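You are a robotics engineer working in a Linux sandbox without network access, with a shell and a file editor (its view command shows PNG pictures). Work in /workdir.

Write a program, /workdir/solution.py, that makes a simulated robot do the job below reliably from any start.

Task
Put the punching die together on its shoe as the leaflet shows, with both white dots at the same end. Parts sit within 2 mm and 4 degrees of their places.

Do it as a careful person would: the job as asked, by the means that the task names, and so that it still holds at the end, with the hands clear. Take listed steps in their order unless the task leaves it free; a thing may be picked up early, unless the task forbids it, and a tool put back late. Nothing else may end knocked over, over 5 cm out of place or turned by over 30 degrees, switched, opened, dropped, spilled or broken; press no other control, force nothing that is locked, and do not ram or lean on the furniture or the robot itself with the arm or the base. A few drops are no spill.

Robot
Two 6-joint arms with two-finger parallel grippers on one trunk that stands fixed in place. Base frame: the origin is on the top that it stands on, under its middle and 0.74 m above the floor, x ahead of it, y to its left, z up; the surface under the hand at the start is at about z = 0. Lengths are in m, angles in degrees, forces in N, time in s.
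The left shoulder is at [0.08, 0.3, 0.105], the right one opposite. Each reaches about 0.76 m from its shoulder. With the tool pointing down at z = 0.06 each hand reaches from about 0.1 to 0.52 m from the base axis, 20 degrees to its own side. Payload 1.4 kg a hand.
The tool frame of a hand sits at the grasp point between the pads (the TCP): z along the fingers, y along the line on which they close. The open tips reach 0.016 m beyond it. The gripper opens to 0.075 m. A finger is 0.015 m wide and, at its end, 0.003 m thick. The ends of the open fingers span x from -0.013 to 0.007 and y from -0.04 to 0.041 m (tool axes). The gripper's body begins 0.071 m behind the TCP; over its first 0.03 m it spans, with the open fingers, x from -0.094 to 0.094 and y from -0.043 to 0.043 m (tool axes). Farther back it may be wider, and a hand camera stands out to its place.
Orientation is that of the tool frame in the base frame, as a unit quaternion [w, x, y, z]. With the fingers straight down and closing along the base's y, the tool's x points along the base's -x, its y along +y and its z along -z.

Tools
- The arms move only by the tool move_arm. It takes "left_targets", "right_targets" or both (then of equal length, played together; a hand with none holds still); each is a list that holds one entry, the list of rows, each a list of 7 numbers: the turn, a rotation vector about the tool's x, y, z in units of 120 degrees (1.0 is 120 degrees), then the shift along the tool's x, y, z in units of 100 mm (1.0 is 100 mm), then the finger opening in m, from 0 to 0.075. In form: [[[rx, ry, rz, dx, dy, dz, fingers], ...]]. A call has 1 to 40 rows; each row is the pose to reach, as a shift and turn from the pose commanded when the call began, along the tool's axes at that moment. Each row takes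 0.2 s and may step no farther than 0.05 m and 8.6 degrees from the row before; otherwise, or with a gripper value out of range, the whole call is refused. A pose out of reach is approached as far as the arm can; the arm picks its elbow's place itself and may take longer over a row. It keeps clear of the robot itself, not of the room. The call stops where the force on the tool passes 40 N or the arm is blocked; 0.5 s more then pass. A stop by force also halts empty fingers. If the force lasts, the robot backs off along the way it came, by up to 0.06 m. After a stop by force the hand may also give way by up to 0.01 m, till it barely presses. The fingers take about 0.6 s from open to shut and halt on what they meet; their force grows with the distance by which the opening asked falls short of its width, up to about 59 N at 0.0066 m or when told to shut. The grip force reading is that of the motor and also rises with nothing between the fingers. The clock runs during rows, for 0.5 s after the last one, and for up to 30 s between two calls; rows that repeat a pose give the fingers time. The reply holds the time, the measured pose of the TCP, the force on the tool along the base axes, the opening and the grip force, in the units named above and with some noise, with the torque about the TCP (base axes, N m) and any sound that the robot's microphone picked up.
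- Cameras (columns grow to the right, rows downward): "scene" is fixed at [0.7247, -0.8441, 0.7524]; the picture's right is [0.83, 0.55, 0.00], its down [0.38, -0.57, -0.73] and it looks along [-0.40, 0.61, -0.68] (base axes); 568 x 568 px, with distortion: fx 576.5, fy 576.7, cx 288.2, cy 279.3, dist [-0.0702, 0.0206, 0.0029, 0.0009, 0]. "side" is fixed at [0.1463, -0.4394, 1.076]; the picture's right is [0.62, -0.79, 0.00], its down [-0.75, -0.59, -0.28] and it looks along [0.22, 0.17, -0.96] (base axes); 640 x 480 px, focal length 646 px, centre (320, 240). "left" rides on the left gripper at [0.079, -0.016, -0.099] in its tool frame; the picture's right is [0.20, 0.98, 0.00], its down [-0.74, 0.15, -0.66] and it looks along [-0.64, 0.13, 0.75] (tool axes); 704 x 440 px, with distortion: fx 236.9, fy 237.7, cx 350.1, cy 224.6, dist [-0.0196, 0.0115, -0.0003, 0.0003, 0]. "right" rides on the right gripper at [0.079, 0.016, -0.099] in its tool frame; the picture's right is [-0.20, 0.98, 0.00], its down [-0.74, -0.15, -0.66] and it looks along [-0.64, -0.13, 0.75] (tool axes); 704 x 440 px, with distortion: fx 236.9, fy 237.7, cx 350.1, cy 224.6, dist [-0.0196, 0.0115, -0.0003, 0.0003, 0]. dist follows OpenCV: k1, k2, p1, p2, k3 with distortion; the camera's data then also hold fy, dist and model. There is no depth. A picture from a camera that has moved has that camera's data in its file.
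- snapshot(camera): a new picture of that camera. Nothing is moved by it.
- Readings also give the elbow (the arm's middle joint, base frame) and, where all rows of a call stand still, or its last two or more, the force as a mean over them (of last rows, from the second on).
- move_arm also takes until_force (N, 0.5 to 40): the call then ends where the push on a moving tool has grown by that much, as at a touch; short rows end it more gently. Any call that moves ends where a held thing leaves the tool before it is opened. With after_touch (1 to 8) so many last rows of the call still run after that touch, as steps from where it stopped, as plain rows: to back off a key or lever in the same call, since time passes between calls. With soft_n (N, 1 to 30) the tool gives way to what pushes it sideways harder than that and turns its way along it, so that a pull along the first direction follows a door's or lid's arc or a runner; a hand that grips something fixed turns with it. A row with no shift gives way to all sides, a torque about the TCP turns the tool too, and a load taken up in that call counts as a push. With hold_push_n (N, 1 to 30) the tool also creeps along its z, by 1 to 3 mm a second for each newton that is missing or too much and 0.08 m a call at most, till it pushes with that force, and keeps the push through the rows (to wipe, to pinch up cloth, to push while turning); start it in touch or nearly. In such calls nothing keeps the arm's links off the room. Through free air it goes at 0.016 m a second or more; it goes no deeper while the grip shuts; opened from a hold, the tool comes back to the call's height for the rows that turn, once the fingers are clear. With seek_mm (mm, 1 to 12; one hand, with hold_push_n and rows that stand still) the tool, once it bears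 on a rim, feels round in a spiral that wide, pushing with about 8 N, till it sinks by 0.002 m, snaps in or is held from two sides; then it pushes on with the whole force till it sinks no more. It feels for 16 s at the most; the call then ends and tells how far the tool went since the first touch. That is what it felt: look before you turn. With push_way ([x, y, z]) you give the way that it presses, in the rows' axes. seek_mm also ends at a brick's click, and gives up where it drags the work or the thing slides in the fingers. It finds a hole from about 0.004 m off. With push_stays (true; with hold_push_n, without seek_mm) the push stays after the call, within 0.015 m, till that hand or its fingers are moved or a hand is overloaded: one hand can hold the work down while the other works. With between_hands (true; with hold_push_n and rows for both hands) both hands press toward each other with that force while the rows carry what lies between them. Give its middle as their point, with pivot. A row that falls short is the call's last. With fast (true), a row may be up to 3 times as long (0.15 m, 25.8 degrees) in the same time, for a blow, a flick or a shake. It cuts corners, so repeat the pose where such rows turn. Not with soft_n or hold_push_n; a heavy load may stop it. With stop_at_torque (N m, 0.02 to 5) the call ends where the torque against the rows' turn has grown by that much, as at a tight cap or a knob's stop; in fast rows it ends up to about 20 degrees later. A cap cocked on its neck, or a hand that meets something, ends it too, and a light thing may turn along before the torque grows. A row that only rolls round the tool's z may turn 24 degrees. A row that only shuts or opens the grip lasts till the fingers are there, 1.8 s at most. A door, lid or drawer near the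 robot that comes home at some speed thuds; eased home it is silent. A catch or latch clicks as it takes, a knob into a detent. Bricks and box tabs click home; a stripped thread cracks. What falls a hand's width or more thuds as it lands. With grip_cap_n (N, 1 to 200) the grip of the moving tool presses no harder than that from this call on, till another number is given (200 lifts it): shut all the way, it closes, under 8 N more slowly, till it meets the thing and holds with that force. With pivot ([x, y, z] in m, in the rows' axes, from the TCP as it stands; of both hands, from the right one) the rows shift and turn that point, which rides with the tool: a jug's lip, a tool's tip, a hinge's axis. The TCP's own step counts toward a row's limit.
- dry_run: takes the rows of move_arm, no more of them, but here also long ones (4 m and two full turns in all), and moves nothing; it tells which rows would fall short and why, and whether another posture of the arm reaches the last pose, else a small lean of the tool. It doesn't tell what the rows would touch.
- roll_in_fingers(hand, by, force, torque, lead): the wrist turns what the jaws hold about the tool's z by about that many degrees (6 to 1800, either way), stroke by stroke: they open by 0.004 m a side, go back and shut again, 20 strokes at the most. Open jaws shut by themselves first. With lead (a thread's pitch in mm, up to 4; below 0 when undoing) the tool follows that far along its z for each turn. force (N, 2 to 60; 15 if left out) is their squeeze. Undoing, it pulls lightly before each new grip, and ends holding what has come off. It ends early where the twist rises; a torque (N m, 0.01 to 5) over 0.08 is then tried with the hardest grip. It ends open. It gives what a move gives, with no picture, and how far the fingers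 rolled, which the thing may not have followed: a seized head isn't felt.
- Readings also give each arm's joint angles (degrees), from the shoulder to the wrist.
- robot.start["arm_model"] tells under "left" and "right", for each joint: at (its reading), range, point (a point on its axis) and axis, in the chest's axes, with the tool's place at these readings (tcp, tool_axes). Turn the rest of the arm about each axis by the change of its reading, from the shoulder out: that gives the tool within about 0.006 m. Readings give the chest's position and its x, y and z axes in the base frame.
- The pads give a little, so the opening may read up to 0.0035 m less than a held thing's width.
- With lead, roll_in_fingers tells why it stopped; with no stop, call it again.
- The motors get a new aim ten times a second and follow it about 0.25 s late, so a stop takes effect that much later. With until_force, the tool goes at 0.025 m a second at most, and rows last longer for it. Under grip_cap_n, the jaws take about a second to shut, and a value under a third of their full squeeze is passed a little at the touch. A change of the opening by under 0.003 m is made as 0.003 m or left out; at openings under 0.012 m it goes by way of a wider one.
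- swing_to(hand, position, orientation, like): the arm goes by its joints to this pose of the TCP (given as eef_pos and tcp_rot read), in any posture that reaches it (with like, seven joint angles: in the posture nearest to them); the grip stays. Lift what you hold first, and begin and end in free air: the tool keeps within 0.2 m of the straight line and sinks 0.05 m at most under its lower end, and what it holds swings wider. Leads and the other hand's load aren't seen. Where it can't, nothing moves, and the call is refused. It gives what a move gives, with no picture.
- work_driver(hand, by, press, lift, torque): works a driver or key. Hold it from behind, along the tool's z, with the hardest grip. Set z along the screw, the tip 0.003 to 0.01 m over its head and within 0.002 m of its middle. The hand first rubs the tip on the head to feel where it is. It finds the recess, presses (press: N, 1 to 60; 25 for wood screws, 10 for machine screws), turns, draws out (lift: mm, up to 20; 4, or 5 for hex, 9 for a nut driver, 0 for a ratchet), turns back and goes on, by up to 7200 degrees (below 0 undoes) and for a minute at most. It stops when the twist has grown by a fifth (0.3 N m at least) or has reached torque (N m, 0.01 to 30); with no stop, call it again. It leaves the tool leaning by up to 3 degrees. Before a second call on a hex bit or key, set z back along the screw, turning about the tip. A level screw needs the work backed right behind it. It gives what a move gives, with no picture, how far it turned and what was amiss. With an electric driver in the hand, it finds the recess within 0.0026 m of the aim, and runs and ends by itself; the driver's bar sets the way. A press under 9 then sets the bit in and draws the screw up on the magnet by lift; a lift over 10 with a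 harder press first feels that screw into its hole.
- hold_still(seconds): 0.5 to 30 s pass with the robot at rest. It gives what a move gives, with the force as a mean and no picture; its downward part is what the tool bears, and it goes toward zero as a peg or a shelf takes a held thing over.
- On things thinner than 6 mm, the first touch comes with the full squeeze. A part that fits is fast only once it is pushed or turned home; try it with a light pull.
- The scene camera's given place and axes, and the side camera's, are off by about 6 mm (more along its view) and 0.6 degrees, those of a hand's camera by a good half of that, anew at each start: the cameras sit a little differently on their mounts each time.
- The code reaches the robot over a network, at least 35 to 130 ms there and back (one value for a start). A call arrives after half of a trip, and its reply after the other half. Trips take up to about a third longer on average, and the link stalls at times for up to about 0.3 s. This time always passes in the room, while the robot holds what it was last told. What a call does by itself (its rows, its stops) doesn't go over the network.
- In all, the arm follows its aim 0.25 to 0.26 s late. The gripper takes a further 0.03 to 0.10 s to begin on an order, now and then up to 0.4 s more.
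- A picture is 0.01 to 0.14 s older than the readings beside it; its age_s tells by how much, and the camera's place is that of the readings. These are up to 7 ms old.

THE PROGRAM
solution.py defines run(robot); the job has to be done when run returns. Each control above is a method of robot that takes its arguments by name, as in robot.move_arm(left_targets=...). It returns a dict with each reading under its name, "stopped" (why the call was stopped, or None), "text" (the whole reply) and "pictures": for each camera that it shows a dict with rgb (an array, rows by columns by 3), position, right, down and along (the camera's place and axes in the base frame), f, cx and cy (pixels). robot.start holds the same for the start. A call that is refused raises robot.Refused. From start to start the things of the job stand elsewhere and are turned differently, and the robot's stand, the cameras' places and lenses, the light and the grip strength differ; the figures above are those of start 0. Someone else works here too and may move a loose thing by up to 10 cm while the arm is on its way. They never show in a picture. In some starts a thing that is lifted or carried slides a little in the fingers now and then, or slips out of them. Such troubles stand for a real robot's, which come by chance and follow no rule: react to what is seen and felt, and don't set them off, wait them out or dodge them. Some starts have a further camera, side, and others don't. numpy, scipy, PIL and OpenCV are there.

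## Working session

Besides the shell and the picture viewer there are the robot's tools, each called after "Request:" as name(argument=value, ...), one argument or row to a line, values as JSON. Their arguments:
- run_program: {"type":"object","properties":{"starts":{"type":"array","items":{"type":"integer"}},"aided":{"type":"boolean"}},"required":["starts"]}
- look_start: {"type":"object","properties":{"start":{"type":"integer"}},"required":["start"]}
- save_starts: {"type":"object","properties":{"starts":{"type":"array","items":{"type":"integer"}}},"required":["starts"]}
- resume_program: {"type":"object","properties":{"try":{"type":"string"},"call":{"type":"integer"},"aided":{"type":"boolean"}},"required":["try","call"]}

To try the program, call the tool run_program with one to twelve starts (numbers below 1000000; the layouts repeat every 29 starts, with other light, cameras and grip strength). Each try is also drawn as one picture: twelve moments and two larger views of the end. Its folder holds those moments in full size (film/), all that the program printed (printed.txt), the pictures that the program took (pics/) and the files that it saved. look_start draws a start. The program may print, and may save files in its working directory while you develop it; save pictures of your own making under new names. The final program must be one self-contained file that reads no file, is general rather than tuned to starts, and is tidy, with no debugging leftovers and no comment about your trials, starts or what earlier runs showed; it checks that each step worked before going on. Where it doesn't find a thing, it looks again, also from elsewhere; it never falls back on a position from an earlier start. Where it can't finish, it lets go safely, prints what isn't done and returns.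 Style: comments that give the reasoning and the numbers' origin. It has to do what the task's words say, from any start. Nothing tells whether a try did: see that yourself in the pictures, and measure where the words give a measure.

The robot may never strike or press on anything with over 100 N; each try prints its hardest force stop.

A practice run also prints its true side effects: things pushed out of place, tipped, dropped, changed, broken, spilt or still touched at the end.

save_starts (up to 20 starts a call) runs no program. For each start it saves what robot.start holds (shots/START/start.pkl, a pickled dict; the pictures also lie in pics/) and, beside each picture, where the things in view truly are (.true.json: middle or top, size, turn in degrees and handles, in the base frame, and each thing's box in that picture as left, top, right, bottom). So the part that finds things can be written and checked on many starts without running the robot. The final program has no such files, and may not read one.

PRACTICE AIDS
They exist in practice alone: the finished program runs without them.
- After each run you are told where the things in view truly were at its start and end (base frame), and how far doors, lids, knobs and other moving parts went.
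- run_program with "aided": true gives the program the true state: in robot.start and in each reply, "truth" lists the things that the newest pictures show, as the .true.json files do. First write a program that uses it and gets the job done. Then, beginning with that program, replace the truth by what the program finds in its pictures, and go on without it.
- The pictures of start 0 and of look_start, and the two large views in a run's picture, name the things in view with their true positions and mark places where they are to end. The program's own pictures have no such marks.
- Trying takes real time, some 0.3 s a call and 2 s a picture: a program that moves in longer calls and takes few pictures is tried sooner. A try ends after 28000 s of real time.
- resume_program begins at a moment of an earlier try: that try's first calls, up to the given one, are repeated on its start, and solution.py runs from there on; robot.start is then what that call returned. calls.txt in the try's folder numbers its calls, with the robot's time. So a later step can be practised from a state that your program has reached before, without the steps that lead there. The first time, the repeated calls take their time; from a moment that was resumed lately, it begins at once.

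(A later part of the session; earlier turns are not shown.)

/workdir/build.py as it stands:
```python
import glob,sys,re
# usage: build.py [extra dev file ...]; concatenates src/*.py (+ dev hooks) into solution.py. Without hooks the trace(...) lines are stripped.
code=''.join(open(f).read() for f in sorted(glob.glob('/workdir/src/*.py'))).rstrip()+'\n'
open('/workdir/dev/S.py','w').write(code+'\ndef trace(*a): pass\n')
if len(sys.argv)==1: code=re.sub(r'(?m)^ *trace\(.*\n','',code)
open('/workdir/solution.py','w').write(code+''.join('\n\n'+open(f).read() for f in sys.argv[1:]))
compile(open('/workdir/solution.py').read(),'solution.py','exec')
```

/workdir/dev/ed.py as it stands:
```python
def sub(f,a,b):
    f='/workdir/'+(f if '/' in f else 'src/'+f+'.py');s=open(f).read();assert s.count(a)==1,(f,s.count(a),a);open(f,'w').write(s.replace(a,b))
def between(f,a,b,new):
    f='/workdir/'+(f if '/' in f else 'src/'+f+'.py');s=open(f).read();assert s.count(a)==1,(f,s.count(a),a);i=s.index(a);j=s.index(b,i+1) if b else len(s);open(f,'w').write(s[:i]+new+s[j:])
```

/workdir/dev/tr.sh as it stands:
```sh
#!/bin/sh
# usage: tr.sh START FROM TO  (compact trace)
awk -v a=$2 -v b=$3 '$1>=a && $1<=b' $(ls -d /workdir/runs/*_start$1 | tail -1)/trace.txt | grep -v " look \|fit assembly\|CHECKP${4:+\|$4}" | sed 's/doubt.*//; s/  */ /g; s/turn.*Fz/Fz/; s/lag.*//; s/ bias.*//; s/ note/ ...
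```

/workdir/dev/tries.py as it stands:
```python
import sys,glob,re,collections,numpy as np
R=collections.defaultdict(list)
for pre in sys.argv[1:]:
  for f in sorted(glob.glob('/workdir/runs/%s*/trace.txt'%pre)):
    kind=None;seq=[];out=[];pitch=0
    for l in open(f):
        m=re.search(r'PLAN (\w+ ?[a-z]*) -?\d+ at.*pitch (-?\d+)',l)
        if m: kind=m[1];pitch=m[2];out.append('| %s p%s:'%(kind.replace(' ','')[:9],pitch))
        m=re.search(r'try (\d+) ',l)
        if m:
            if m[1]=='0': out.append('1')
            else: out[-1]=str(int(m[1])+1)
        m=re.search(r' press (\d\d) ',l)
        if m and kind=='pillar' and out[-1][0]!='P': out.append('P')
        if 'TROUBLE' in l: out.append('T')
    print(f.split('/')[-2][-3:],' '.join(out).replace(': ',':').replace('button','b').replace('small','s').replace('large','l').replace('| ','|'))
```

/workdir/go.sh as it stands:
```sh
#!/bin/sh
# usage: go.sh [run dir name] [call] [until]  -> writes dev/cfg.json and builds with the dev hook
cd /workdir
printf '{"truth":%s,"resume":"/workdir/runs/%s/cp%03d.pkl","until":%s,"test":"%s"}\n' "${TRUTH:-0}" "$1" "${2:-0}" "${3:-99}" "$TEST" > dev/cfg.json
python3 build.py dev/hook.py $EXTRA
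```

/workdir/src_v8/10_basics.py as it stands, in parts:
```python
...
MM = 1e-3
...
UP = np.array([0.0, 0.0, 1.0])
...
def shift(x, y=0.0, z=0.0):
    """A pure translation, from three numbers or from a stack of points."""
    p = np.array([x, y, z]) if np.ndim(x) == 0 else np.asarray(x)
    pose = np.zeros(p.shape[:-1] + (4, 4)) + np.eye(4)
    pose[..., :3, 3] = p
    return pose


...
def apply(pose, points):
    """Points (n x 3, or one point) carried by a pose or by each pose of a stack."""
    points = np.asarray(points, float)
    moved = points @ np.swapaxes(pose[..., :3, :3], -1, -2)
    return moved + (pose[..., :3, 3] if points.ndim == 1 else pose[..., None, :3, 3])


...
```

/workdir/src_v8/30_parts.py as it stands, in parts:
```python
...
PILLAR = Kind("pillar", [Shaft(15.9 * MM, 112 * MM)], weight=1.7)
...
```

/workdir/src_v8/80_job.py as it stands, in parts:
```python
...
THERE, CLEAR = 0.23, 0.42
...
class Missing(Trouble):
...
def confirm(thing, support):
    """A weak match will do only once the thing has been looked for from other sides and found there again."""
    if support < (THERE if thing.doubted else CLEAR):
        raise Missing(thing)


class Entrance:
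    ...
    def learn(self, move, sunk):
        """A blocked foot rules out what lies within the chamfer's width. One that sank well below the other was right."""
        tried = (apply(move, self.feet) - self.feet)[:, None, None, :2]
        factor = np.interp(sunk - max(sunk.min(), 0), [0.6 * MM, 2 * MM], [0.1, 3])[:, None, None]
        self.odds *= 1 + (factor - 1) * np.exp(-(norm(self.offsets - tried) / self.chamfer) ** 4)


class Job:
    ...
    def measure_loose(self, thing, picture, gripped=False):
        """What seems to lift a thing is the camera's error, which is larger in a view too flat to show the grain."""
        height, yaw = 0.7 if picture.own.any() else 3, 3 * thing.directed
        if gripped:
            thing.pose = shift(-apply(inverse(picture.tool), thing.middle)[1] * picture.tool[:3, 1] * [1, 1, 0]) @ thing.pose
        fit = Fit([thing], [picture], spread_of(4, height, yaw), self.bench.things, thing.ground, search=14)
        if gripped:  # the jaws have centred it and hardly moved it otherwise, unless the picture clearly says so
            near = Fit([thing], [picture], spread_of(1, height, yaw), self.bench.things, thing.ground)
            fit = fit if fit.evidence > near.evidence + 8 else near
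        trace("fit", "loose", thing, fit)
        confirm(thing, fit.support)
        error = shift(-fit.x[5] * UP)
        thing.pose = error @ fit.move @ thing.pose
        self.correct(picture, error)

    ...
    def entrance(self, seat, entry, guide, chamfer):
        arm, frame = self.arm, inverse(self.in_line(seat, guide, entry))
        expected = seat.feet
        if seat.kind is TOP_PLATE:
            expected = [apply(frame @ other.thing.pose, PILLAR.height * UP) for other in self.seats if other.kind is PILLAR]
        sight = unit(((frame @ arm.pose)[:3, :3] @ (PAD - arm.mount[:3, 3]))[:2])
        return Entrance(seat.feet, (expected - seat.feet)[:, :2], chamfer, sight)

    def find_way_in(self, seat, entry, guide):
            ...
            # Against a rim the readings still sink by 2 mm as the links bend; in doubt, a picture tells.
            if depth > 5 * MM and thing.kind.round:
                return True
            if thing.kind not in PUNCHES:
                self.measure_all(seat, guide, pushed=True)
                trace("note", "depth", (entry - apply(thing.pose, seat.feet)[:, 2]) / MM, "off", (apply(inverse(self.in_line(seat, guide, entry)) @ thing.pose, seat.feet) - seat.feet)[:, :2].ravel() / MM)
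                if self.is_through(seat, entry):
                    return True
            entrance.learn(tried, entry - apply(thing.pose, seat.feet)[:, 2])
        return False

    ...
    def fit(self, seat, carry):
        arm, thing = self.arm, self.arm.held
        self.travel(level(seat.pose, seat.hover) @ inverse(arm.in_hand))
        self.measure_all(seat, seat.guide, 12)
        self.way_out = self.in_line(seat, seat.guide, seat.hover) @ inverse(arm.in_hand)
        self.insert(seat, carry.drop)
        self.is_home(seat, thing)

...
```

```bash
cd /workdir && for k in pillar "small punch" "large punch" collar "small button" "large button" "red spring" "yellow spring" "stripper plate" "top plate"; do echo -n "$k: "; for f in runs/02[456]_*/trace.txt runs/031*/trace.txt; do grep -A2 " travel" $f | grep "fit loose $k"; done | sed 's/.*sup //; s/ n.*//' | sort | tr '\n' ' ' | cut -c1-110; echo; done; cat src/65_find.py | sed -n 95,225p
```

```text
pillar: 0.06 0.08 0.08 0.09 0.11 0.11 0.11 0.11 0.12 0.12 0.13 0.14 0.14 0.14 0.15 0.15 0.16 0.17 0.17 0.18 0.18 0.19 

small punch: 0.43 0.51 0.54 0.62 0.62 0.64 0.64 0.65 0.66 0.66 0.66 0.66 0.68 0.69 0.69 0.69 0.69 0.71 0.72 0.73 0.73 0.77 

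large punch: 0.46 0.57 0.59 0.63 0.64 0.65 0.66 0.66 0.67 0.67 0.68 0.69 0.69 0.69 0.69 0.70 0.71 0.72 0.73 0.75 0.76 0.76 

collar: 0.03 0.08 0.65 0.66 0.67 0.68 0.69 0.70 0.72 0.73 0.73 0.74 0.74 0.75 0.75 0.75 0.76 0.76 0.76 0.76 0.76 0.77 

small button: 0.44 0.45 0.47 0.47 0.54 0.55 0.56 0.56 0.57 0.58 0.60 0.60 0.60 0.61 0.61 0.61 0.61 0.61 0.62 0.62 0.63 0.63 

large button: 0.04 0.19 0.42 0.46 0.48 0.49 0.52 0.56 0.57 0.58 0.58 0.59 0.59 0.59 0.59 0.59 0.60 0.60 0.60 0.61 0.61 0.61 

red spring: 0.80 0.86 0.87 0.87 0.88 0.88 0.89 0.89 0.89 0.90 0.90 0.90 0.91 0.91 0.91 0.91 0.91 0.92 0.92 0.92 0.92 0.92 

yellow spring: 0.21 0.69 0.69 0.70 0.71 0.72 0.73 0.73 0.73 0.73 0.73 0.74 0.76 0.76 0.77 0.77 0.78 0.79 0.79 0.80 0.81 0.81 

stripper plate: 0.06 0.74 0.75 0.79 0.80 0.80 0.81 0.81 0.81 0.81 0.81 0.81 0.81 0.81 0.82 0.83 0.84 0.84 0.84 0.84 0.84 0.85 

top plate: 0.09 0.62 0.64 0.65 0.65 0.67 0.67 0.67 0.67 0.67 0.67 0.67 0.67 0.68 0.68 0.68 0.68 0.68 0.68 0.68 0.69 0.69 


    @staticmethod
    def peaks(score, count, apart):
        score = score.copy()
        for _ in range(count):
            cell = np.unravel_index(score.argmax(), score.shape)
            if score[cell] < 0.1:
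                return
            yield cell
            cv2.circle(score, (int(cell[1]), int(cell[0])), int(apart), 0, -1)

    def round_guesses(self, kind, foot, free):
        radius = norm(np.moveaxis(np.indices((25, 25)), 0, -1) - 12) * self.CELL
        bore = norm(kind.rims[0][0, :2]) if kind.rims else -1
        top = (radius > bore) & (radius < kind.radius - 0.5 * MM)
        around = (radius > kind.radius + 3 * MM) & (radius < kind.radius + 9 * MM)
        score = cv2.filter2D(self.share(TINTS[kind], foot + kind.height), -1, top / top.sum() - around / around.sum()) * free
        return [(standing(*self.spot(cell), z=foot), score[cell]) for cell in self.peaks(score, 5, 8)]

    def flat_guesses(self, layers, free, turn):
        """layers: (share, low corner, high corner, width of a border that lacks the tint), in the kind's frame."""
        offsets = (np.moveaxis(np.indices((125, 125)), 0, -1) - 62) * 2 * self.CELL
        yaws = np.arange(0, turn, 5 * DEG)
        scores = np.zeros((len(yaws),) + free[::2, ::2].shape, np.float32)
        for share, low, high, border in layers:
            share = cv2.blur(share, (3, 3))[::2, ::2]
            for score, yaw in zip(scores, yaws):
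                local = offsets @ spin(2, yaw)[:2, :2]
                outside = np.maximum(low - local, local - high).max(-1)
                on, beside = outside < 0, (outside > 2 * MM) & (outside < border)
                score += cv2.filter2D(share, -1, on / on.sum() - beside / beside.sum()) / len(layers)
        best = scores.max(0) * free[::2, ::2]
        return [(standing(*self.spot(np.multiply(cell, 2)), yaws[scores[:, cell[0], cell[1]].argmax()]), best[cell])
                for cell in self.peaks(best, 3, 6)]

    def free(self, kind, others, floor):
        """The cells in which a thing could rest at that height: clear of the others, and over one if off the bench."""
        cells = self.spot(np.moveaxis(np.indices(self.shape)[:, ::2, ::2], 0, -1))
        over, under = (np.dstack([cells, np.full(cells.shape[:2], floor + z * MM)]) for z in (5, -3))
        free = np.full(cells.shape[:2], True) if floor < 0.01 else np.any([other.distance(under) < 0 for other in others], 0)
        for other in others:
            if {kind, other.kind} != {PILLAR, RACK}:
                free &= other.distance(over) > 4 * MM
        return cv2.resize(free.astype(np.float32), self.shape[::-1], interpolation=cv2.INTER_NEAREST)

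    def guesses(self, kind, others, floor):
        free = self.free(kind, others, floor)
        if kind.round:
            return self.round_guesses(kind, floor, free)
        if kind is RACK:
            # It hardly differs from the bench in colour, but the pillars stand in its first two holes.
            pillars = [other.pose[:2, 3] for other in others if other.kind is PILLAR]
            first = RACK.rims[0].mean(0)[0]
            return [(standing(*a, np.arctan2(*(b - a)[::-1])) @ shift(-first), 0.5) for a, b in itertools.permutations(pillars, 2)]
        if kind is LEAFLET:
            # A level cut through the sloping sheet is a strip, and the higher the farther back.
            front, back = LEAFLET_FACE[0], LEAFLET_FACE[2]
            cuts = [front + (back - front) * z / back[2] for z in (0.0, 0.07, 0.14)]
            return self.flat_guesses([(self.share(TINTS[kind], z), np.array([-0.21, y]), np.array([0.21, y + 0.025]), 0.025)
                                      for _, y, z in cuts], free, 2 * np.pi)
        plate = kind.solids[0]
        layer = self.share(TINTS[kind], floor + plate.high[2]), plate.low[:2], plate.high[:2], 0.014
        return [(shift(floor * UP) @ pose, score) for pose, score in self.flat_guesses([layer], free, np.pi)]

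    def standing_things(self, kind, others, floor):
        """Things of that kind which the pictures may show upright at that height, each with its score."""
        for pose, colour in self.guesses(kind, others, floor):
            thing = Thing(kind, pose)
            views = clear_views(self.pictures, thing, others, 5)
            reaches = (10, 6, 4, 2.5) if kind is LEAFLET else (5, 3, 1.5)
            fit = Fit([thing], views, spread_of(4 if kind.round else 8, yaw_deg=0 if kind.round else 3), others, reaches=reaches)
            thing.pose = fit.move @ thing.pose
            if kind in DOTS:
                if dot_contrast(thing, views[:3]) < 0:
                    thing.pose = thing.pose @ spin(2, np.pi)
                fit = Fit([thing], views, spread_of(3, yaw_deg=2), others, reaches=(3, 1.5))
                thing.pose = fit.move @ thing.pose
            yield score_of(fit, colour), thing

    def lying_things(self, kind, others, floor):
        """Likewise for a round part that has fallen over. Its colour (a punch's: its head's) tells the way it lies only if it is long."""
        head = kind.solids[0]
        corner = np.array([max((head.z1 - head.z0) / 2, 0.8 * head.r), 0.8 * head.r])
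        lying = shift(-apply(kind.lying, head.centre)[0]) @ kind.lying
        layer = self.share(TINTS[kind], floor + head.r), -corner, corner, 0.014
        for pose, colour in self.flat_guesses([layer], self.free(None, others, floor), np.pi):
            pose = shift(floor * UP) @ pose
            thing = Thing(kind, pose @ lying)
            views = clear_views(self.pictures, thing, others, 4)
            if views:
                turns = np.array([-4, 0, 4] if kind is PILLAR else range(0, 360, 20)) * DEG
                thing.pose = best_fit(thing, pose @ spin(2, turns) @ lying, views[0], spread_of(5, yaw_deg=6), others, pose, search=8)[1]
                # It may rest on something, which takes a fit in height and slope as well.
                fits = [Fit([thing], views, spread, others, shift(thing.middle), reaches=(7, 4, 2.5, 1.5))
                        for spread in (spread_of(3, 0, 4), spread_of(4, 4, 4, 5))]
                fit = fits[int(fits[1].support > fits[0].support + 0.08)]
                sunk = apply(fit.move @ thing.pose, kind.points)[:, 2].min() < floor - 1.5 * MM
                thing.pose = (fits[0] if sunk else fit).move @ thing.pose
                yield score_of(fit, colour), thing

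    def find(self, kinds, others):
        """One upright thing for each entry of kinds, as far as they are found. Large ones first: they hide small ones."""
        things = []
        large = [[kind] * kinds.count(kind) for kind in (LEAFLET, SHOE, STRIPPER, TOP_PLATE, PILLAR, RACK)]
        for group in large + [[kind for kind in kinds if kind.round and kind is not PILLAR]]:
            found = [one for kind in dict.fromkeys(group)
                     for one in self.standing_things(kind, others + things, PILLAR_IN_RACK * (kind is PILLAR))]
            for score, thing in sorted(found, key=lambda one: -one[0]):
                taken = any(other.kind.round and norm(other.pose[:2, 3] - thing.pose[:2, 3]) < 0.018 for other in others + things)
                # The leaflet's print breaks up its colour, but nothing else is like it.
                if score > SURE / (2 if thing.kind is LEAFLET else 1) and thing.kind in group and not (taken and thing.kind.round):
                    group.remove(thing.kind)
                    things.append(thing)
                    if thing.kind is LEAFLET:
                        others = others + [Thing(EASEL, thing.pose)]
        return things

    def anyhow(self, kind, others):
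        """All things of a kind that the pictures may show: upright or fallen, on the bench or on something flat."""
        floors = [0.0] + [PILLAR_IN_RACK] * (kind is PILLAR)
        floors += [other.pose[2, 3] + other.kind.solids[0].high[2] for other in others
                   if other.kind in (SHOE, RACK, STRIPPER, TOP_PLATE) and kind is not SHOE]
        for floor in floors:
            if self.free(kind, others, floor).any():
                found = list(self.standing_things(kind, others, floor))
                if kind.round and floor != PILLAR_IN_RACK:
                    found += self.lying_things(kind, others, floor)
                for score, thing in found:
                    core = apply(thing.pose, np.array([solid.centre for solid in kind.solids]))
                    if all(other.distance(core).min() > 2 * MM for other in others):
                        yield score, thing
```

```bash
cd /workdir && for f in runs/025_*/trace.txt runs/031*/trace.txt; do grep -A2 " travel" $f | grep "fit loose pillar"; done | sed 's/.*sup //; s/ x.*//; s/ n /:/' | sort | tr '\n' ' '; echo; dev/tr.sh 412 168 222 'search\|fit best\|inhand\|earlier\|aside\|down\|swung' | cut -c1-140 | head -60;  dev/tr.sh 407 348 400 'search\|fit best\|inhand\|earlier\|aside\|down\|swung' | cut -c1-140 | head -30
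```

```text
0.40:99 0.41:81 0.42:97 0.43:82 0.44:97 0.45:78 0.46:79 0.46:79 0.46:84 0.49:77 0.49:78 0.50:79 0.51:86 0.52:78 0.54:78 0.54:84 0.55:78 0.55:82 0.56:83 0.57:81 0.58:100 0.58:78 0.58:79 0.58:80 0.58:85 0.59:80 0.59:80 0.59:83 0.59:84 0.60:78 0.60:80 0.61:80 0.61:83 0.63:85 0.64:83 0.64:84 0.65:79 0.65:80 0.65:80 0.65:82 0.68:82 0.88:23 
169 glide z85.8 rtz [0.0 0.5 -0.8] Fz 2
170 push z80.8 rtz [-0.1 0.2 0.1] Fz 1
171 width 14.9 of 15.9
172 fit loose pillar sup 0.48 n 65  [0.8 0.7 0.3] 0.03 
172 held off (tool axes) [0.0 0.1 -0.0] [1.6 0.5 0.0]
173 glide z49.3 rtz [-0.2 -1.1 0.4] Fz -3
174 travel right [33 8 90 71 -1 -2] err [2.0 0.8 1.4]
177 slid 3 pillar [-0.1 -1.7 0.0] [-0.0 -0.0 -0.3] ev [19 13 18 20 12] sup 0.62 n 71
180 push z22.5 rtz [-0.0 0.1 1.4] Fz 5
181 push z21.1 rtz [0.1 -0.4 2.6] Fz 2
181 try 0 offset [0. 0.] tried [-0.04 0.05] deep 0.3
182 depth [-0.3] off [-1.1 0.78]
186 push z22.5 rtz [-0.1 -0.3 1.4] Fz 6
187 push z21.1 rtz [-0.2 -0.4 2.6] Fz 10
187 try 1 offset [0.9 0.45] tried [0.99 0.15] deep 0.3
188 depth [0.03] off [0.3 0.65]
192 push z22.5 rtz [-0.9 -0.1 1.4] Fz 7
193 push z21.1 rtz [-1.0 0.0 2.2] Fz 12
194 push z19.8 rtz [-1.2 0.1 3.6] Fz 14
194 try 2 offset [-0.9 -0.6] tried [-1.61 -1.12] deep 0.6
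195 depth [-0.03] off [-2.02 -0.6 ]
199 push z22.5 rtz [-0.6 0.1 1.4] Fz 8
200 push z21.1 rtz [-0.7 0.1 2.5] Fz 11
200 try 3 offset [-0.6 -0.3] tried [-1.2 -0.52] deep 0.4
201 depth [-0.08] off [-1.51 -0.68]
205 push z22.5 rtz [0.0 0.6 1.5] Fz 3
206 push z21.1 rtz [-0.2 0.7 2.5] Fz 9
206 try 4 offset [0.75 0.9 ] tried [0.44 1.45] deep 0.3
207 depth [-0.23] off [-0.15 2.07]
211 push z22.5 rtz [-0.1 -0.3 1.7] Fz 7
212 push z21.1 rtz [-0.3 -0.1 2.5] Fz 10
213 push z19.8 rtz [-0.4 0.4 3.7] Fz 13
213 try 5 offset [ 0. -0.6] tried [ 0.08 -0.86] deep 0.6
214 depth [-0.1] off [-0.92 -0.21]
218 push z22.5 rtz [0.4 -0.2 0.1] Fz 0
219 push z21.1 rtz [0.5 -0.9 0.0] Fz 0
220 push z19.8 rtz [0.7 -0.7 0.0] Fz 1
221 push z18.4 rtz [0.5 -0.6 0.6] Fz 0
222 push z17.0 rtz [0.7 -0.7 0.7] Fz 0
222 try 6 offset [1.8 0.9] tried [2.27 0.93] deep 6.3
348 push z37.1 rtz [-0.1 -0.2 0.8] Fz 5
349 press -1 z82.8 F [-5 -3 -3] 
350 press -1 z84.4 F [-5 -3 -4] 
352 glide z131.9 rtz [0.2 -0.4 1.4] Fz 1
353 proud -0.2 lean 0.1 support 0.81
353 PLAN top plate 0 at [0.62 -0.28] right cost 3.2 pitch 25 drop 0 t 746
354 travel right [2 56 31 65 0 4] err [4.2 -0.9 1.6]
355 fit loose top plate sup 0.67 n 256 x [-0.0 -0.0 -0.2] [3.1 -0.3 0.0] -0.08 
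355 TROUBLE out of the right arm's reach | width 32.6 tool [611 -286 89]
357 glide z76.2 rtz [-5.5 -0.0 -0.9] Fz -2
357 PLAN top plate 0 at [0.62 -0.28] right cost 5.4 pitch 35 drop 0 relay [0.28 -0.42] t 768
358 travel right [2 39 65 39 1 4] err [-1.9 0.2 0.2]
359 fit loose top plate sup 0.09 n 262 x [0.0 -0.0 1.2] [2.0 7.3 1.4] 0.05 
359 TROUBLE the top plate is not where it was | width 32.6 tool [603 -284 88]
361 travel right [-7 40 52 62 -11 -20] err [-2.9 -1.3 -1.8]
364 travel right [10 40 52 62 9 23] err [4.0 0.5 4.9]
365 PLAN top plate 0 at [0.62 -0.28] right cost 5.4 pitch 35 drop 0 relay [0.28 -0.42] t 795
366 travel right [2 38 65 39 1 3] err [-1.4 -0.8 -1.3]
367 fit loose top plate sup 0.67 n 265 x [0.0 -0.0 -0.2] [0.5 -0.4 -0.5] 0.03 
369 glide z33.8 rtz [1.1 0.4 1.9] Fz -2
370 push z29.1 rtz [0.3 -0.3 1.3] Fz 3
371 width 19.2 of 20.0
372 fit loose top plate sup 0.64 n 242  [-0.7 -0.4 -0.1] -0.01 
372 held off (tool axes) [-0.1 -0.4 -0.1] [-2.1 0.4 -2.0]
373 glide z44.6 rtz [0.2 2.5 -2.0] Fz -8
374 travel right [-29 -35 140 37 -0 2] err [-1.9 2.5 -0.1]
377 push z-2.0 rtz [-0.6 -0.4 1.0] Fz 5
378 press -1 z31.1 F [-2 3 -4] 
379 press -1 z31.2 F [-3 3 -5] 
381 glide z79.5 rtz [2.7 -0.4 2.9] Fz -5
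```

```bash
cd /workdir/dev && cat > x2.py <<'EOF'
from ed import *
sub('80_job', '''    if support < (THERE if thing.doubted else CLEAR):
        raise Missing(thing)
''', '''    clear = 0.8 * CLEAR if thing.kind is PILLAR else CLEAR  # a pillar's edges are faint
    if support < (THERE if thing.doubted else clear):
        raise Missing(thing)
''')
sub('80_job', '''        confirm(thing, fit.support)
        error = shift(-fit.x[5] * UP)''', '''        if fit.count > 20 or not gripped:  # the shut fingers may hide what was left to be seen of it
            confirm(thing, fit.support)
        error = shift(-fit.x[5] * UP)''')
sub('80_job', '''            entrance.learn(tried, entry - apply(thing.pose, seat.feet)[:, 2])
''', '''            sunk = entry - apply(thing.pose, seat.feet)[:, 2]
            entrance.learn(tried, sunk)
            if depth < -2 * MM:  # it has met the entrance early, so it must have slid down in the fingers unseen
                arm.in_hand = arm.in_hand @ shift(sunk.mean() * UP)
''')
EOF
python3 x2.py; cd ..; ./go.sh none 0; python3 -c "import solution"; rm -rf runs/026_*/rgb* runs/026_*/look* runs/026_*/mark*; df -h /workdir | tail -1
```

```text
/dev/vda        252G   16G   66G  20% /
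```

Request:
run_program(
  starts=[416,418,422,423,424,425,432,419],
)

```text
start 416: the program ran to its end; ended at 765 s after 412 calls; force stops 0; side effects: none; picture: runs/034_start416/film.png
truly, at the start (base frame, m): die shoe middle [0.305, 0.127, 0.012], turned 169.0 degrees; guide pillar middle [0.27, 0.43, 0.06], turned -90.0 degrees; spacer collar middle [0.12, 0.035, 0.007], turned -5.0 degrees; guide pillar middle [0.27, 0.373, 0.06], turned -90.0 degrees; spacer collar middle [0.197, 0.003, 0.007], turned 159.0 degrees; small die button middle [0.2, -0.169, 0.014], turned 105.0 degrees; red die spring middle [0.257, -0.24, 0.014], turned 151.0 degrees; small punch middle [0.195, 0.332, 0.023], turned -64.0 degrees; large die button middle [0.113, -0.172, 0.014], turned -31.0 degrees; yellow die spring middle [0.261, -0.123, 0.014], turned 136.0 degrees; large punch middle [0.138, 0.253, 0.023], turned 116.0 degrees; stripper plate middle [0.438, 0.393, 0.006], turned -83.0 degrees; top plate middle [0.389, -0.14, 0.023], turned -110.0 degrees; strip stock carton middle [0.63, -0.38, 0.035], turned -94.0 degrees; leaflet middle [0.598, 0.055, 0.133], turned -85.0 degrees; spotting blue tin middle [0.63, 0.55, 0.03], turned -90.0 degrees
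truly, at the end (base frame, m): die shoe middle [0.305, 0.127, 0.012], turned 169.0 degrees; guide pillar middle [0.233, 0.142, 0.061], turned -163.0 degrees; spacer collar middle [0.233, 0.142, 0.031], turned 22.0 degrees; guide pillar middle [0.378, 0.112, 0.061], turned -135.0 degrees; spacer collar middle [0.378, 0.112, 0.031], turned -175.0 degrees; small die button middle [0.33, 0.122, 0.019], turned 149.0 degrees; red die spring middle [0.329, 0.122, 0.06], turned -159.0 degrees; small punch middle [0.33, 0.122, 0.062], turned -135.0 degrees; large die button middle [0.281, 0.132, 0.019], turned -23.0 degrees; yellow die spring middle [0.281, 0.132, 0.06], turned 164.0 degrees; large punch middle [0.281, 0.132, 0.062], turned 134.0 degrees; stripper plate middle [0.305, 0.127, 0.044], turned 168.0 degrees; top plate middle [0.305, 0.128, 0.108], turned -11.0 degrees; strip stock carton middle [0.63, -0.38, 0.035], turned -94.0 degrees
calls 412 real 936 MB 302

start 418: the program ran to its end; ended at 843 s after 442 calls; force stops 0; side effects: none; picture: runs/034_start418/film.png
truly, at the start (base frame, m): die shoe middle [0.398, -0.14, 0.012], turned -167.0 degrees; guide pillar middle [0.099, 0.071, 0.06], turned -45.0 degrees; spacer collar middle [0.504, -0.364, 0.007], turned 63.0 degrees; guide pillar middle [0.139, 0.03, 0.06], turned -45.0 degrees; spacer collar middle [0.631, -0.182, 0.007], turned 48.0 degrees; small die button middle [0.525, -0.23, 0.014], turned 69.0 degrees; red die spring middle [0.437, -0.41, 0.014], turned 23.0 degrees; small punch middle [0.109, -0.058, 0.023], turned 90.0 degrees; large die button middle [0.268, -0.345, 0.014], turned 83.0 degrees; yellow die spring middle [0.684, -0.244, 0.014],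 turned -123.0 degrees; large punch middle [0.235, -0.129, 0.023], turned -164.0 degrees; stripper plate middle [0.198, 0.138, 0.006], turned 119.0 degrees; top plate middle [0.504, -0.455, 0.023], turned -132.0 degrees; spotting blue tin middle [0.269, 0.41, 0.03], turned -45.0 degrees; leaflet middle [0.565, 0.088, 0.133], turned -46.0 degrees
truly, at the end (base frame, m): die shoe middle [0.398, -0.14, 0.012], turned -167.0 degrees; guide pillar middle [0.326, -0.157, 0.061], turned -102.0 degrees; spacer collar middle [0.47, -0.123, 0.031], turned 101.0 degrees; guide pillar middle [0.47, -0.124, 0.061], turned -101.0 degrees; spacer collar middle [0.326, -0.157, 0.031], turned 59.0 degrees; small die button middle [0.422, -0.135, 0.019], turned 83.0 degrees; red die spring middle [0.422, -0.135, 0.06], turned 39.0 degrees; small punch middle [0.422, -0.135, 0.062], turned 33.0 degrees; large die button middle [0.374, -0.146, 0.02], turned 125.0 degrees; yellow die spring middle [0.374, -0.146, 0.06], turned -87.0 degrees; large punch middle [0.374, -0.146, 0.062], turned 179.0 degrees; stripper plate middle [0.398, -0.14, 0.044], turned -167.0 degrees; top plate middle [0.398, -0.14, 0.108], turned -167.0 degrees; spotting blue tin middle [0.269, 0.41, 0.03], turned -45.0 degrees
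calls 442 real 1097 MB 324

start 422: the program ran to its end; ended at 820 s after 420 calls; force stops 0; side effects: none; picture: runs/034_start422/film.png
truly, at the start (base frame, m): die shoe middle [0.288, 0.185, 0.012], turned -88.0 degrees; guide pillar middle [0.27, 0.53, 0.06], turned -90.0 degrees; spacer collar middle [0.4, 0.017, 0.007], turned -98.0 degrees; guide pillar middle [0.27, 0.473, 0.06], turned -90.0 degrees; spacer collar middle [0.288, -0.199, 0.007], turned 113.0 degrees; small die button middle [0.209, 0.085, 0.014], turned -95.0 degrees; red die spring middle [0.136, 0.054, 0.014], turned -14.0 degrees; small punch middle [0.241, 0.391, 0.023], turned -2.0 degrees; large die button middle [0.168, 0.226, 0.014], turned -41.0 degrees; yellow die spring middle [0.38, 0.094, 0.014], turned 48.0 degrees; large punch middle [0.145, 0.289, 0.023], turned 158.0 degrees; stripper plate middle [0.391, 0.436, 0.006], turned 124.0 degrees; top plate middle [0.425, -0.189, 0.023], turned -45.0 degrees; leaflet middle [0.587, 0.205, 0.133], turned -86.0 degrees; strip stock carton middle [0.63, -0.28, 0.035], turned -94.0 degrees; spotting blue tin middle [0.63, 0.65, 0.03], turned -90.0 degrees
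truly, at the end (base frame, m): die shoe middle [0.288, 0.185, 0.012], turned -88.0 degrees; guide pillar middle [0.286, 0.26, 0.061], turned -147.0 degrees; spacer collar middle [0.286, 0.259, 0.031], turned -70.0 degrees; guide pillar middle [0.291, 0.112, 0.061], turned -167.0 degrees; spacer collar middle [0.29, 0.112, 0.031], turned 146.0 degrees; small die button middle [0.287, 0.21, 0.019], turned -52.0 degrees; red die spring middle [0.288, 0.211, 0.06], turned 38.0 degrees; large die button middle [0.289, 0.16, 0.019], turned -68.0 degrees; yellow die spring middle [0.289, 0.161, 0.06], turned 10.0 degrees; large punch middle [0.289, 0.161, 0.062], turned 121.0 degrees; stripper plate middle [0.289, 0.186, 0.044], turned -88.0 degrees; top plate middle [0.288, 0.186, 0.108], turned 92.0 degrees; leaflet middle [0.587, 0.205, 0.133], turned -86.0 degrees; strip stock carton middle [0.63, -0.28, 0.035], turned -94.0 degrees
calls 420 real 1042 MB 329

start 423: the program ran to its end; ended at 736 s after 390 calls; force stops 0; side effects: none; picture: runs/034_start423/film.png
truly, at the start (base frame, m): die shoe middle [0.395, -0.131, 0.012], turned -109.0 degrees; guide pillar middle [0.099, 0.071, 0.06], turned -45.0 degrees; spacer collar middle [0.528, -0.196, 0.007], turned -81.0 degrees; guide pillar middle [0.139, 0.03, 0.06], turned -45.0 degrees; spacer collar middle [0.31, -0.345, 0.007], turned 62.0 degrees; small die button middle [0.289, -0.257, 0.014], turned 21.0 degrees; red die spring middle [0.488, -0.344, 0.014], turned -37.0 degrees; small punch middle [0.096, -0.045, 0.023], turned 5.0 degrees; large die button middle [0.455, -0.494, 0.014], turned -83.0 degrees; yellow die spring middle [0.538, -0.407, 0.014], turned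 125.0 degrees; large punch middle [0.206, -0.25, 0.023], turned -101.0 degrees; stripper plate middle [0.257, 0.208, 0.006], turned -111.0 degrees; top plate middle [0.703, -0.307, 0.023], turned -59.0 degrees; spotting blue tin middle [0.269, 0.41, 0.03], turned -45.0 degrees; leaflet middle [0.609, 0.034, 0.133], turned -41.0 degrees
truly, at the end (base frame, m): die shoe middle [0.395, -0.131, 0.012], turned -109.0 degrees; guide pillar middle [0.418, -0.061, 0.061], turned -94.0 degrees; spacer collar middle [0.371, -0.201, 0.031], turned -68.0 degrees; guide pillar middle [0.371, -0.201, 0.061], turned -104.0 degrees; spacer collar middle [0.418, -0.061, 0.031], turned 102.0 degrees; small die button middle [0.403, -0.107, 0.019], turned 32.0 degrees; red die spring middle [0.402, -0.107, 0.06], turned -38.0 degrees; small punch middle [0.402, -0.107, 0.062], turned -64.0 degrees; large die button middle [0.387, -0.155, 0.019], turned -33.0 degrees; yellow die spring middle [0.386, -0.155, 0.06], turned 166.0 degrees; large punch middle [0.386, -0.155, 0.062], turned -70.0 degrees; stripper plate middle [0.394, -0.131, 0.044], turned -108.0 degrees; top plate middle [0.395, -0.131, 0.108], turned -109.0 degrees; spotting blue tin middle [0.269, 0.41, 0.03], turned -45.0 degrees
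calls 390 real 921 MB 324

start 424: the program ran to its end; ended at 488 s after 251 calls; force stops 0; side effects: none; picture: runs/034_start424/film.png
truly, at the start (base frame, m): die shoe middle [0.37, 0.122, 0.012], turned -42.0 degrees; guide pillar middle [0.566, 0.396, 0.06], turned -135.0 degrees; spacer collar middle [0.053, -0.085, 0.007], turned 107.0 degrees; guide pillar middle [0.525, 0.356, 0.06], turned -135.0 degrees; spacer collar middle [0.206, 0.057, 0.007], turned -56.0 degrees; small die button middle [0.303, 0.029, 0.014], turned -177.0 degrees; red die spring middle [0.08, 0.097, 0.014], turned 159.0 degrees; small punch middle [0.399, 0.332, 0.023], turned 144.0 degrees; large die button middle [0.16, 0.092, 0.014], turned 3.0 degrees; yellow die spring middle [0.104, -0.113, 0.014], turned -25.0 degrees; large punch middle [0.332, 0.309, 0.023], turned -53.0 degrees; stripper plate middle [0.576, 0.252, 0.006], turned -166.0 degrees; top plate middle [0.238, -0.131, 0.023], turned 31.0 degrees; strip stock carton middle [0.247, -0.431, 0.035], turned -139.0 degrees; leaflet middle [0.633, 0.007, 0.133], turned -144.0 degrees
truly, at the end (base frame, m): die shoe middle [0.37, 0.122, 0.012], turned -42.0 degrees; guide pillar middle [0.425, 0.072, 0.061], turned -178.0 degrees; spacer collar middle [0.053, -0.085, 0.007], turned 107.0 degrees; guide pillar middle [0.316, 0.172, 0.061], turned -162.0 degrees; spacer collar middle [0.316, 0.172, 0.031], turned -30.0 degrees; small die button middle [0.352, 0.139, 0.019], turned -160.0 degrees; red die spring middle [0.08, 0.097, 0.014], turned 159.0 degrees; small punch middle [0.399, 0.332, 0.023], turned 144.0 degrees; large die button middle [0.389, 0.105, 0.019], turned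 37.0 degrees; yellow die spring middle [0.104, -0.113, 0.014], turned -25.0 degrees; large punch middle [0.332, 0.309, 0.023], turned -53.0 degrees; stripper plate middle [0.576, 0.252, 0.006], turned -166.0 degrees; top plate middle [0.238, -0.131, 0.023], turned 31.0 degrees; strip stock carton middle [0.247, -0.431, 0.035], turned -139.0 degrees
Not done: too much went wrong; last of all, no free way for the left arm
calls 251 real 652 MB 324

start 425: the program ran to its end; ended at 718 s after 388 calls; force stops 0; side effects: none; picture: runs/034_start425/film.png
truly, at the start (base frame, m): die shoe middle [0.368, -0.141, 0.012], turned -129.0 degrees; guide pillar middle [0.134, 0.035, 0.06], turned -45.0 degrees; spacer collar middle [0.661, -0.41, 0.007], turned -111.0 degrees; guide pillar middle [0.175, -0.005, 0.06], turned -45.0 degrees; spacer collar middle [0.335, -0.449, 0.007], turned -114.0 degrees; small die button middle [0.363, -0.323, 0.014], turned -17.0 degrees; red die spring middle [0.392, -0.242, 0.014], turned -61.0 degrees; small punch middle [0.123, -0.008, 0.023], turned 176.0 degrees; large die button middle [0.296, -0.343, 0.014], turned -73.0 degrees; yellow die spring middle [0.502, -0.083, 0.014], turned -52.0 degrees; large punch middle [0.136, -0.233, 0.023], turned -89.0 degrees; stripper plate middle [0.337, 0.163, 0.006], turned -138.0 degrees; top plate middle [0.545, -0.312, 0.023], turned 122.0 degrees; spotting blue tin middle [0.304, 0.375, 0.03], turned -45.0 degrees; leaflet middle [0.6, 0.018, 0.133], turned -45.0 degrees
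truly, at the end (base frame, m): die shoe middle [0.368, -0.141, 0.012], turned -129.0 degrees; guide pillar middle [0.321, -0.198, 0.061], turned -104.0 degrees; spacer collar middle [0.321, -0.198, 0.031], turned -77.0 degrees; guide pillar middle [0.415, -0.083, 0.061], turned -84.0 degrees; spacer collar middle [0.415, -0.083, 0.031], turned -55.0 degrees; small die button middle [0.384, -0.121, 0.019], turned 24.0 degrees; red die spring middle [0.383, -0.121, 0.06], turned -19.0 degrees; small punch middle [0.383, -0.121, 0.062], turned 130.0 degrees; large die button middle [0.352, -0.16, 0.019], turned -42.0 degrees; yellow die spring middle [0.352, -0.16, 0.06], turned -50.0 degrees; large punch middle [0.352, -0.159, 0.062], turned -109.0 degrees; stripper plate middle [0.368, -0.14, 0.044], turned -129.0 degrees; top plate middle [0.368, -0.14, 0.108], turned -129.0 degrees; spotting blue tin middle [0.304, 0.375, 0.03], turned -45.0 degrees
calls 388 real 897 MB 308

start 432: the program ran to its end; ended at 864 s after 453 calls; force stops 0; side effects: none; picture: runs/034_start432/film.png
truly, at the start (base frame, m): die shoe middle [0.351, -0.031, 0.012], turned -56.0 degrees; guide pillar middle [0.099, 0.071, 0.06], turned -45.0 degrees; spacer collar middle [0.153, -0.156, 0.007], turned -12.0 degrees; guide pillar middle [0.139, 0.03, 0.06], turned -45.0 degrees; spacer collar middle [0.269, -0.238, 0.007], turned -27.0 degrees; small die button middle [0.272, -0.159, 0.014], turned -42.0 degrees; red die spring middle [0.347, -0.411, 0.014], turned -141.0 degrees; small punch middle [0.077, -0.136, 0.023], turned 103.0 degrees; large die button middle [0.317, -0.19, 0.014], turned 150.0 degrees; yellow die spring middle [0.682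, -0.406, 0.014], turned -109.0 degrees; large punch middle [0.292, -0.108, 0.023], turned -24.0 degrees; stripper plate middle [0.194, 0.209, 0.006], turned -9.0 degrees; top plate middle [0.485, -0.327, 0.023], turned -27.0 degrees; spotting blue tin middle [0.269, 0.41, 0.03], turned -45.0 degrees; leaflet middle [0.564, 0.032, 0.133], turned -41.0 degrees
truly, at the end (base frame, m): die shoe middle [0.351, -0.031, 0.012], turned -56.0 degrees; guide pillar middle [0.31, 0.03, 0.061], turned -11.0 degrees; spacer collar middle [0.393, -0.093, 0.031], turned 123.0 degrees; guide pillar middle [0.392, -0.093, 0.061], turned -90.0 degrees; spacer collar middle [0.31, 0.03, 0.031], turned 19.0 degrees; small die button middle [0.337, -0.01, 0.019], turned -27.0 degrees; red die spring middle [0.336, -0.01, 0.06], turned -70.0 degrees; small punch middle [0.336, -0.01, 0.062], turned 77.0 degrees; large die button middle [0.365, -0.052, 0.019], turned 174.0 degrees; yellow die spring middle [0.364, -0.052, 0.06], turned -35.0 degrees; large punch middle [0.364, -0.052, 0.062], turned -20.0 degrees; stripper plate middle [0.351, -0.031, 0.044], turned -56.0 degrees; top plate middle [0.351, -0.031, 0.108], turned -56.0 degrees; spotting blue tin middle [0.269, 0.41, 0.03], turned -45.0 degrees
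calls 453 real 1089 MB 323

start 419: the program ran to its end; ended at 718 s after 387 calls; force stops 0; side effects: none; picture: runs/034_start419/film.png
truly, at the start (base frame, m): die shoe middle [0.375, 0.12, 0.012], turned -135.0 degrees; guide pillar middle [0.566, 0.396, 0.06], turned -135.0 degrees; spacer collar middle [0.361, 0.246, 0.007], turned -141.0 degrees; guide pillar middle [0.525, 0.356, 0.06], turned -135.0 degrees; spacer collar middle [0.394, -0.02, 0.007], turned -18.0 degrees; small die button middle [0.242, -0.026, 0.014], turned 145.0 degrees; red die spring middle [0.148, -0.037, 0.014], turned -32.0 degrees; small punch middle [0.412, 0.385, 0.023], turned 123.0 degrees; large die button middle [0.103, 0.071, 0.014], turned 124.0 degrees; yellow die spring middle [0.165, 0.102, 0.014], turned -113.0 degrees; large punch middle [0.312, 0.32, 0.023], turned -136.0 degrees; stripper plate middle [0.698, 0.337, 0.006], turned 112.0 degrees; top plate middle [0.215, -0.148, 0.023], turned -46.0 degrees; strip stock carton middle [0.247, -0.431, 0.035], turned -139.0 degrees; leaflet middle [0.591, -0.06, 0.133], turned -138.0 degrees
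truly, at the end (base frame, m): die shoe middle [0.375, 0.12, 0.012], turned -135.0 degrees; guide pillar middle [0.322, 0.068, 0.061], turned 169.0 degrees; spacer collar middle [0.427, 0.172, 0.031], turned -156.0 degrees; guide pillar middle [0.427, 0.172, 0.061], turned -170.0 degrees; spacer collar middle [0.322, 0.068, 0.031], turned -26.0 degrees; small die button middle [0.392, 0.138, 0.019], turned -179.0 degrees; red die spring middle [0.392, 0.138, 0.06], turned 13.0 degrees; small punch middle [0.392, 0.138, 0.062], turned 88.0 degrees; large die button middle [0.357, 0.103, 0.019], turned 169.0 degrees; yellow die spring middle [0.356, 0.103, 0.06], turned -68.0 degrees; large punch middle [0.357, 0.103, 0.062], turned -171.0 degrees; stripper plate middle [0.374, 0.12, 0.044], turned -135.0 degrees; top plate middle [0.374, 0.12, 0.108], turned 45.0 degrees; strip stock carton middle [0.247, -0.431, 0.035], turned -139.0 degrees
calls 387 real 894 MB 323
```

```bash
cd /workdir; dev/tr.sh 424 185 226 'search\|fit best\|inhand\|earlier\|aside\|down\|swung' | cut -c1-140 | head -40; python3 dev/tries.py 034 | cut -c1-230; ls runs/034_start424/cp*.pkl | tr '\n' ' '
```

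```text
185 travel left [-58 -1 120 47 -0 -0] err [0.4 -1.4 1.0]
186 fit loose collar sup 0.83 n 117  [-0.2 0.3 0.0] -0.11 
188 glide z13.1 rtz [0.7 0.2 0.0] Fz 2
189 push z8.2 rtz [0.1 -0.0 0.2] Fz 2
190 width 26.4 of 28.0
191 fit loose collar sup 0.81 n 105  [0.2 0.3 0.3] -0.08 
191 held off (tool axes) [0.1 -0.0 0.1] [-0.8 -0.3 -0.3]
192 glide z35.5 rtz [-0.9 0.3 1.2] Fz -4
193 travel left [-26 0 97 69 1 5] err [1.5 -0.1 0.0]
198 push z115.5 rtz [-0.7 -0.5 0.4] Fz 2
199 push z110.0 rtz [-0.9 -0.2 0.7] Fz 1
199 try 0 offset [0. 0.] tried [-0.51 -0.66] deep 6.3
200 push z97.3 rtz [-0.3 0.1 -1.6] Fz -3
201 push z84.0 rtz [-0.7 0.7 -1.7] Fz -2
202 push z70.6 rtz [-0.5 0.6 -1.5] Fz -2
203 push z57.2 rtz [-0.5 0.9 -1.6] Fz -2
204 push z43.9 rtz [-0.4 0.3 -1.6] Fz -3
205 push z30.5 rtz [-0.7 0.1 0.4] Fz 6
207 glide z141.7 rtz [-1.9 1.2 -0.2] Fz -4
208 proud 0.3 lean 0.1 support 0.73
208 PLAN collar 74 at [0.04 -0.08] left cost 3.7 pitch -10 drop 0 t 465
208 TROUBLE no free way for the left arm | width 36.3 tool [312 169 154]
209 PLAN collar 74 at [0.04 -0.08] left cost 3.7 pitch -10 drop 0 t 470
209 TROUBLE no free way for the left arm | width 36.3 tool [312 169 154]
210 PLAN collar 74 at [0.04 -0.08] left cost 3.7 pitch -10 drop 0 t 474
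210 TROUBLE no free way for the left arm | width 36.3 tool [312 169 154]
211 PLAN collar 74 at [0.04 -0.08] left cost 3.7 pitch -10 drop 0 t 479
211 TROUBLE no free way for the left arm | width 36.3 tool [312 169 154]
212 PLAN collar 74 at [0.04 -0.08] left cost 3.7 pitch -10 drop 0 t 483
212 TROUBLE no free way for the left arm | width 36.3 tool [312 169 154]
213 PLAN collar 74 at [0.04 -0.08] left cost 3.7 pitch -10 drop 0 t 488
213 TROUBLE no free way for the left arm | width 36.3 tool [312 169 154]
214 PLAN collar 74 at [0.04 -0.08] left cost 3.7 pitch -10 drop 0 t 492
214 TROUBLE no free way for the left arm | width 36.3 tool [312 169 154]
215 PLAN collar 74 at [0.04 -0.08] left cost 3.7 pitch -10 drop 0 t 497
215 TROUBLE no free way for the left arm | width 36.3 tool [312 169 154]
216 PLAN collar 74 at [0.04 -0.08] left cost 3.7 pitch -10 drop 0 t 502
216 TROUBLE no free way for the left arm | width 36.3 tool [312 169 154]
217 PLAN collar 74 at [0.04 -0.08] left cost 3.7 pitch -10 drop 0 t 507
217 TROUBLE no free way for the left arm | width 36.3 tool [312 169 154]
416 |sbutt p15:T |sbutt p15:2 |lbutt p10:1 |pillar p10:2 |pillar p10:1 |collar p15:1 |collar p15:1 |stripperp p5:1 |redspring p20:2 |yellowspr p10:1 |spunc p10:1 1 |lpunc p-5:1 1 |topplate p25:1
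418 |sbutt p10:2 |lbutt p10:1 |pillar p15:1 |pillar p10:2 |collar p15:1 |collar p30:1 |stripperp p10:|stripperp p10:1 |redspring p10:1 |yellowspr p40:|yellowspr p10:1 |spunc p10:1 3 |lpunc p10:1 3 |topplate p15:1
419 |sbutt p10:1 |lbutt p10:1 |pillar p15:1 |pillar p25:1 |collar p15:1 |collar p15:1 |stripperp p30:1 |redspring p10:1 |yellowspr p10:1 |spunc p10:1 1 |lpunc p10:1 1 |topplate p10:1
422 |sbutt p10:1 |lbutt p5:1 |pillar p10:1 |pillar p10:1 |collar p15:1 |collar p20:1 |stripperp p5:T |stripperp p5:1 |redspring p10:1 |yellowspr p10:1 |spunc p10:1 2 |lpunc p-35:T |lpunc p10:1 1 |topplate p10:|topplate p10:1
423 |sbutt p10:1 |lbutt p10:1 |pillar p15:1 |pillar p10:1 |collar p15:T |collar p15:2 |collar p15:1 |stripperp p20:1 |redspring p10:1 |yellowspr p15:1 |spunc p10:1 1 |lpunc p10:1 1 |topplate p45:|topplate p15:1
424 |sbutt p10:1 |lbutt p10:T |lbutt p10:1 |pillar p20:1 |pillar p25:1 |collar p15:1 |collar p-10:T |collar p-10:T |collar p-10:T |collar p-10:T |collar p-10:T |collar p-10:T |collar p-10:T |collar p-10:T |collar p-10:T |collar p-
425 |sbutt p10:1 |lbutt p10:1 |pillar p10:1 |pillar p10:1 |collar p15:1 |collar p35:1 |stripperp p20:T |stripperp p15:1 |redspring p10:1 |yellowspr p15:1 |spunc p10:1 1 |lpunc p-5:1 1 |topplate p10:1
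432 |sbutt p10:1 |lbutt p10:1 |pillar p10:1 |pillar p10:1 |collar p15:T |collar p15:1 |collar p-5:1 |stripperp p10:1 |redspring p10:1 |yellowspr p40:|yellowspr p10:1 |spunc p10:1 3 |lpunc p10:1 1 |topplate p15:1
runs/034_start424/cp044.pkl runs/034_start424/cp082.pkl runs/034_start424/cp100.pkl runs/034_start424/cp138.pkl runs/034_start424/cp161.pkl runs/034_start424/cp184.pkl runs/034_start424/cp208.pkl runs/034_start424/cp209.pkl runs/034_start424/cp210.pkl runs/034_start424/cp211.pkl runs/034_start424/cp212.pkl runs/034_start424/cp213.pkl runs/034_start424/cp214.pkl runs/034_start424/cp215.pkl runs/034_start424/cp216.pkl runs/034_start424/cp217.pkl runs/034_start424/cp218.pkl runs/034_start424/cp219.pkl runs/034_start424/cp220.pkl runs/034_start424/cp221.pkl runs/034_start424/cp222.pkl runs/034_start424/cp223.pkl runs/034_start424/cp224.pkl runs/034_start424/cp225.pkl runs/034_start424/cp226.pkl runs/034_start424/cp227.pkl runs/034_start424/cp228.pkl runs/034_start424/cp229.pkl runs/034_start424/cp230.pkl runs/034_start424/cp231.pkl runs/034_start424/cp232.pkl runs/034_start424/cp233.pkl runs/034_start424/cp234.pkl runs/034_start424/cp235.pkl runs/034_start424/cp236.pkl runs/034_start424/cp237.pkl runs/034_start424/cp238.pkl runs/034_start424/cp239.pkl runs/034_start424/cp240.pkl runs/034_start424/cp241.pkl runs/034_start424/cp242.pkl runs/034_start424/cp243.pkl runs/034_start424/cp244.pkl runs/034_start424/cp245.pkl runs/034_start424/cp246.pkl runs/034_start424/cp247.pkl runs/034_start424/cp248.pkl runs/034_start424/cp249.pkl 
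```

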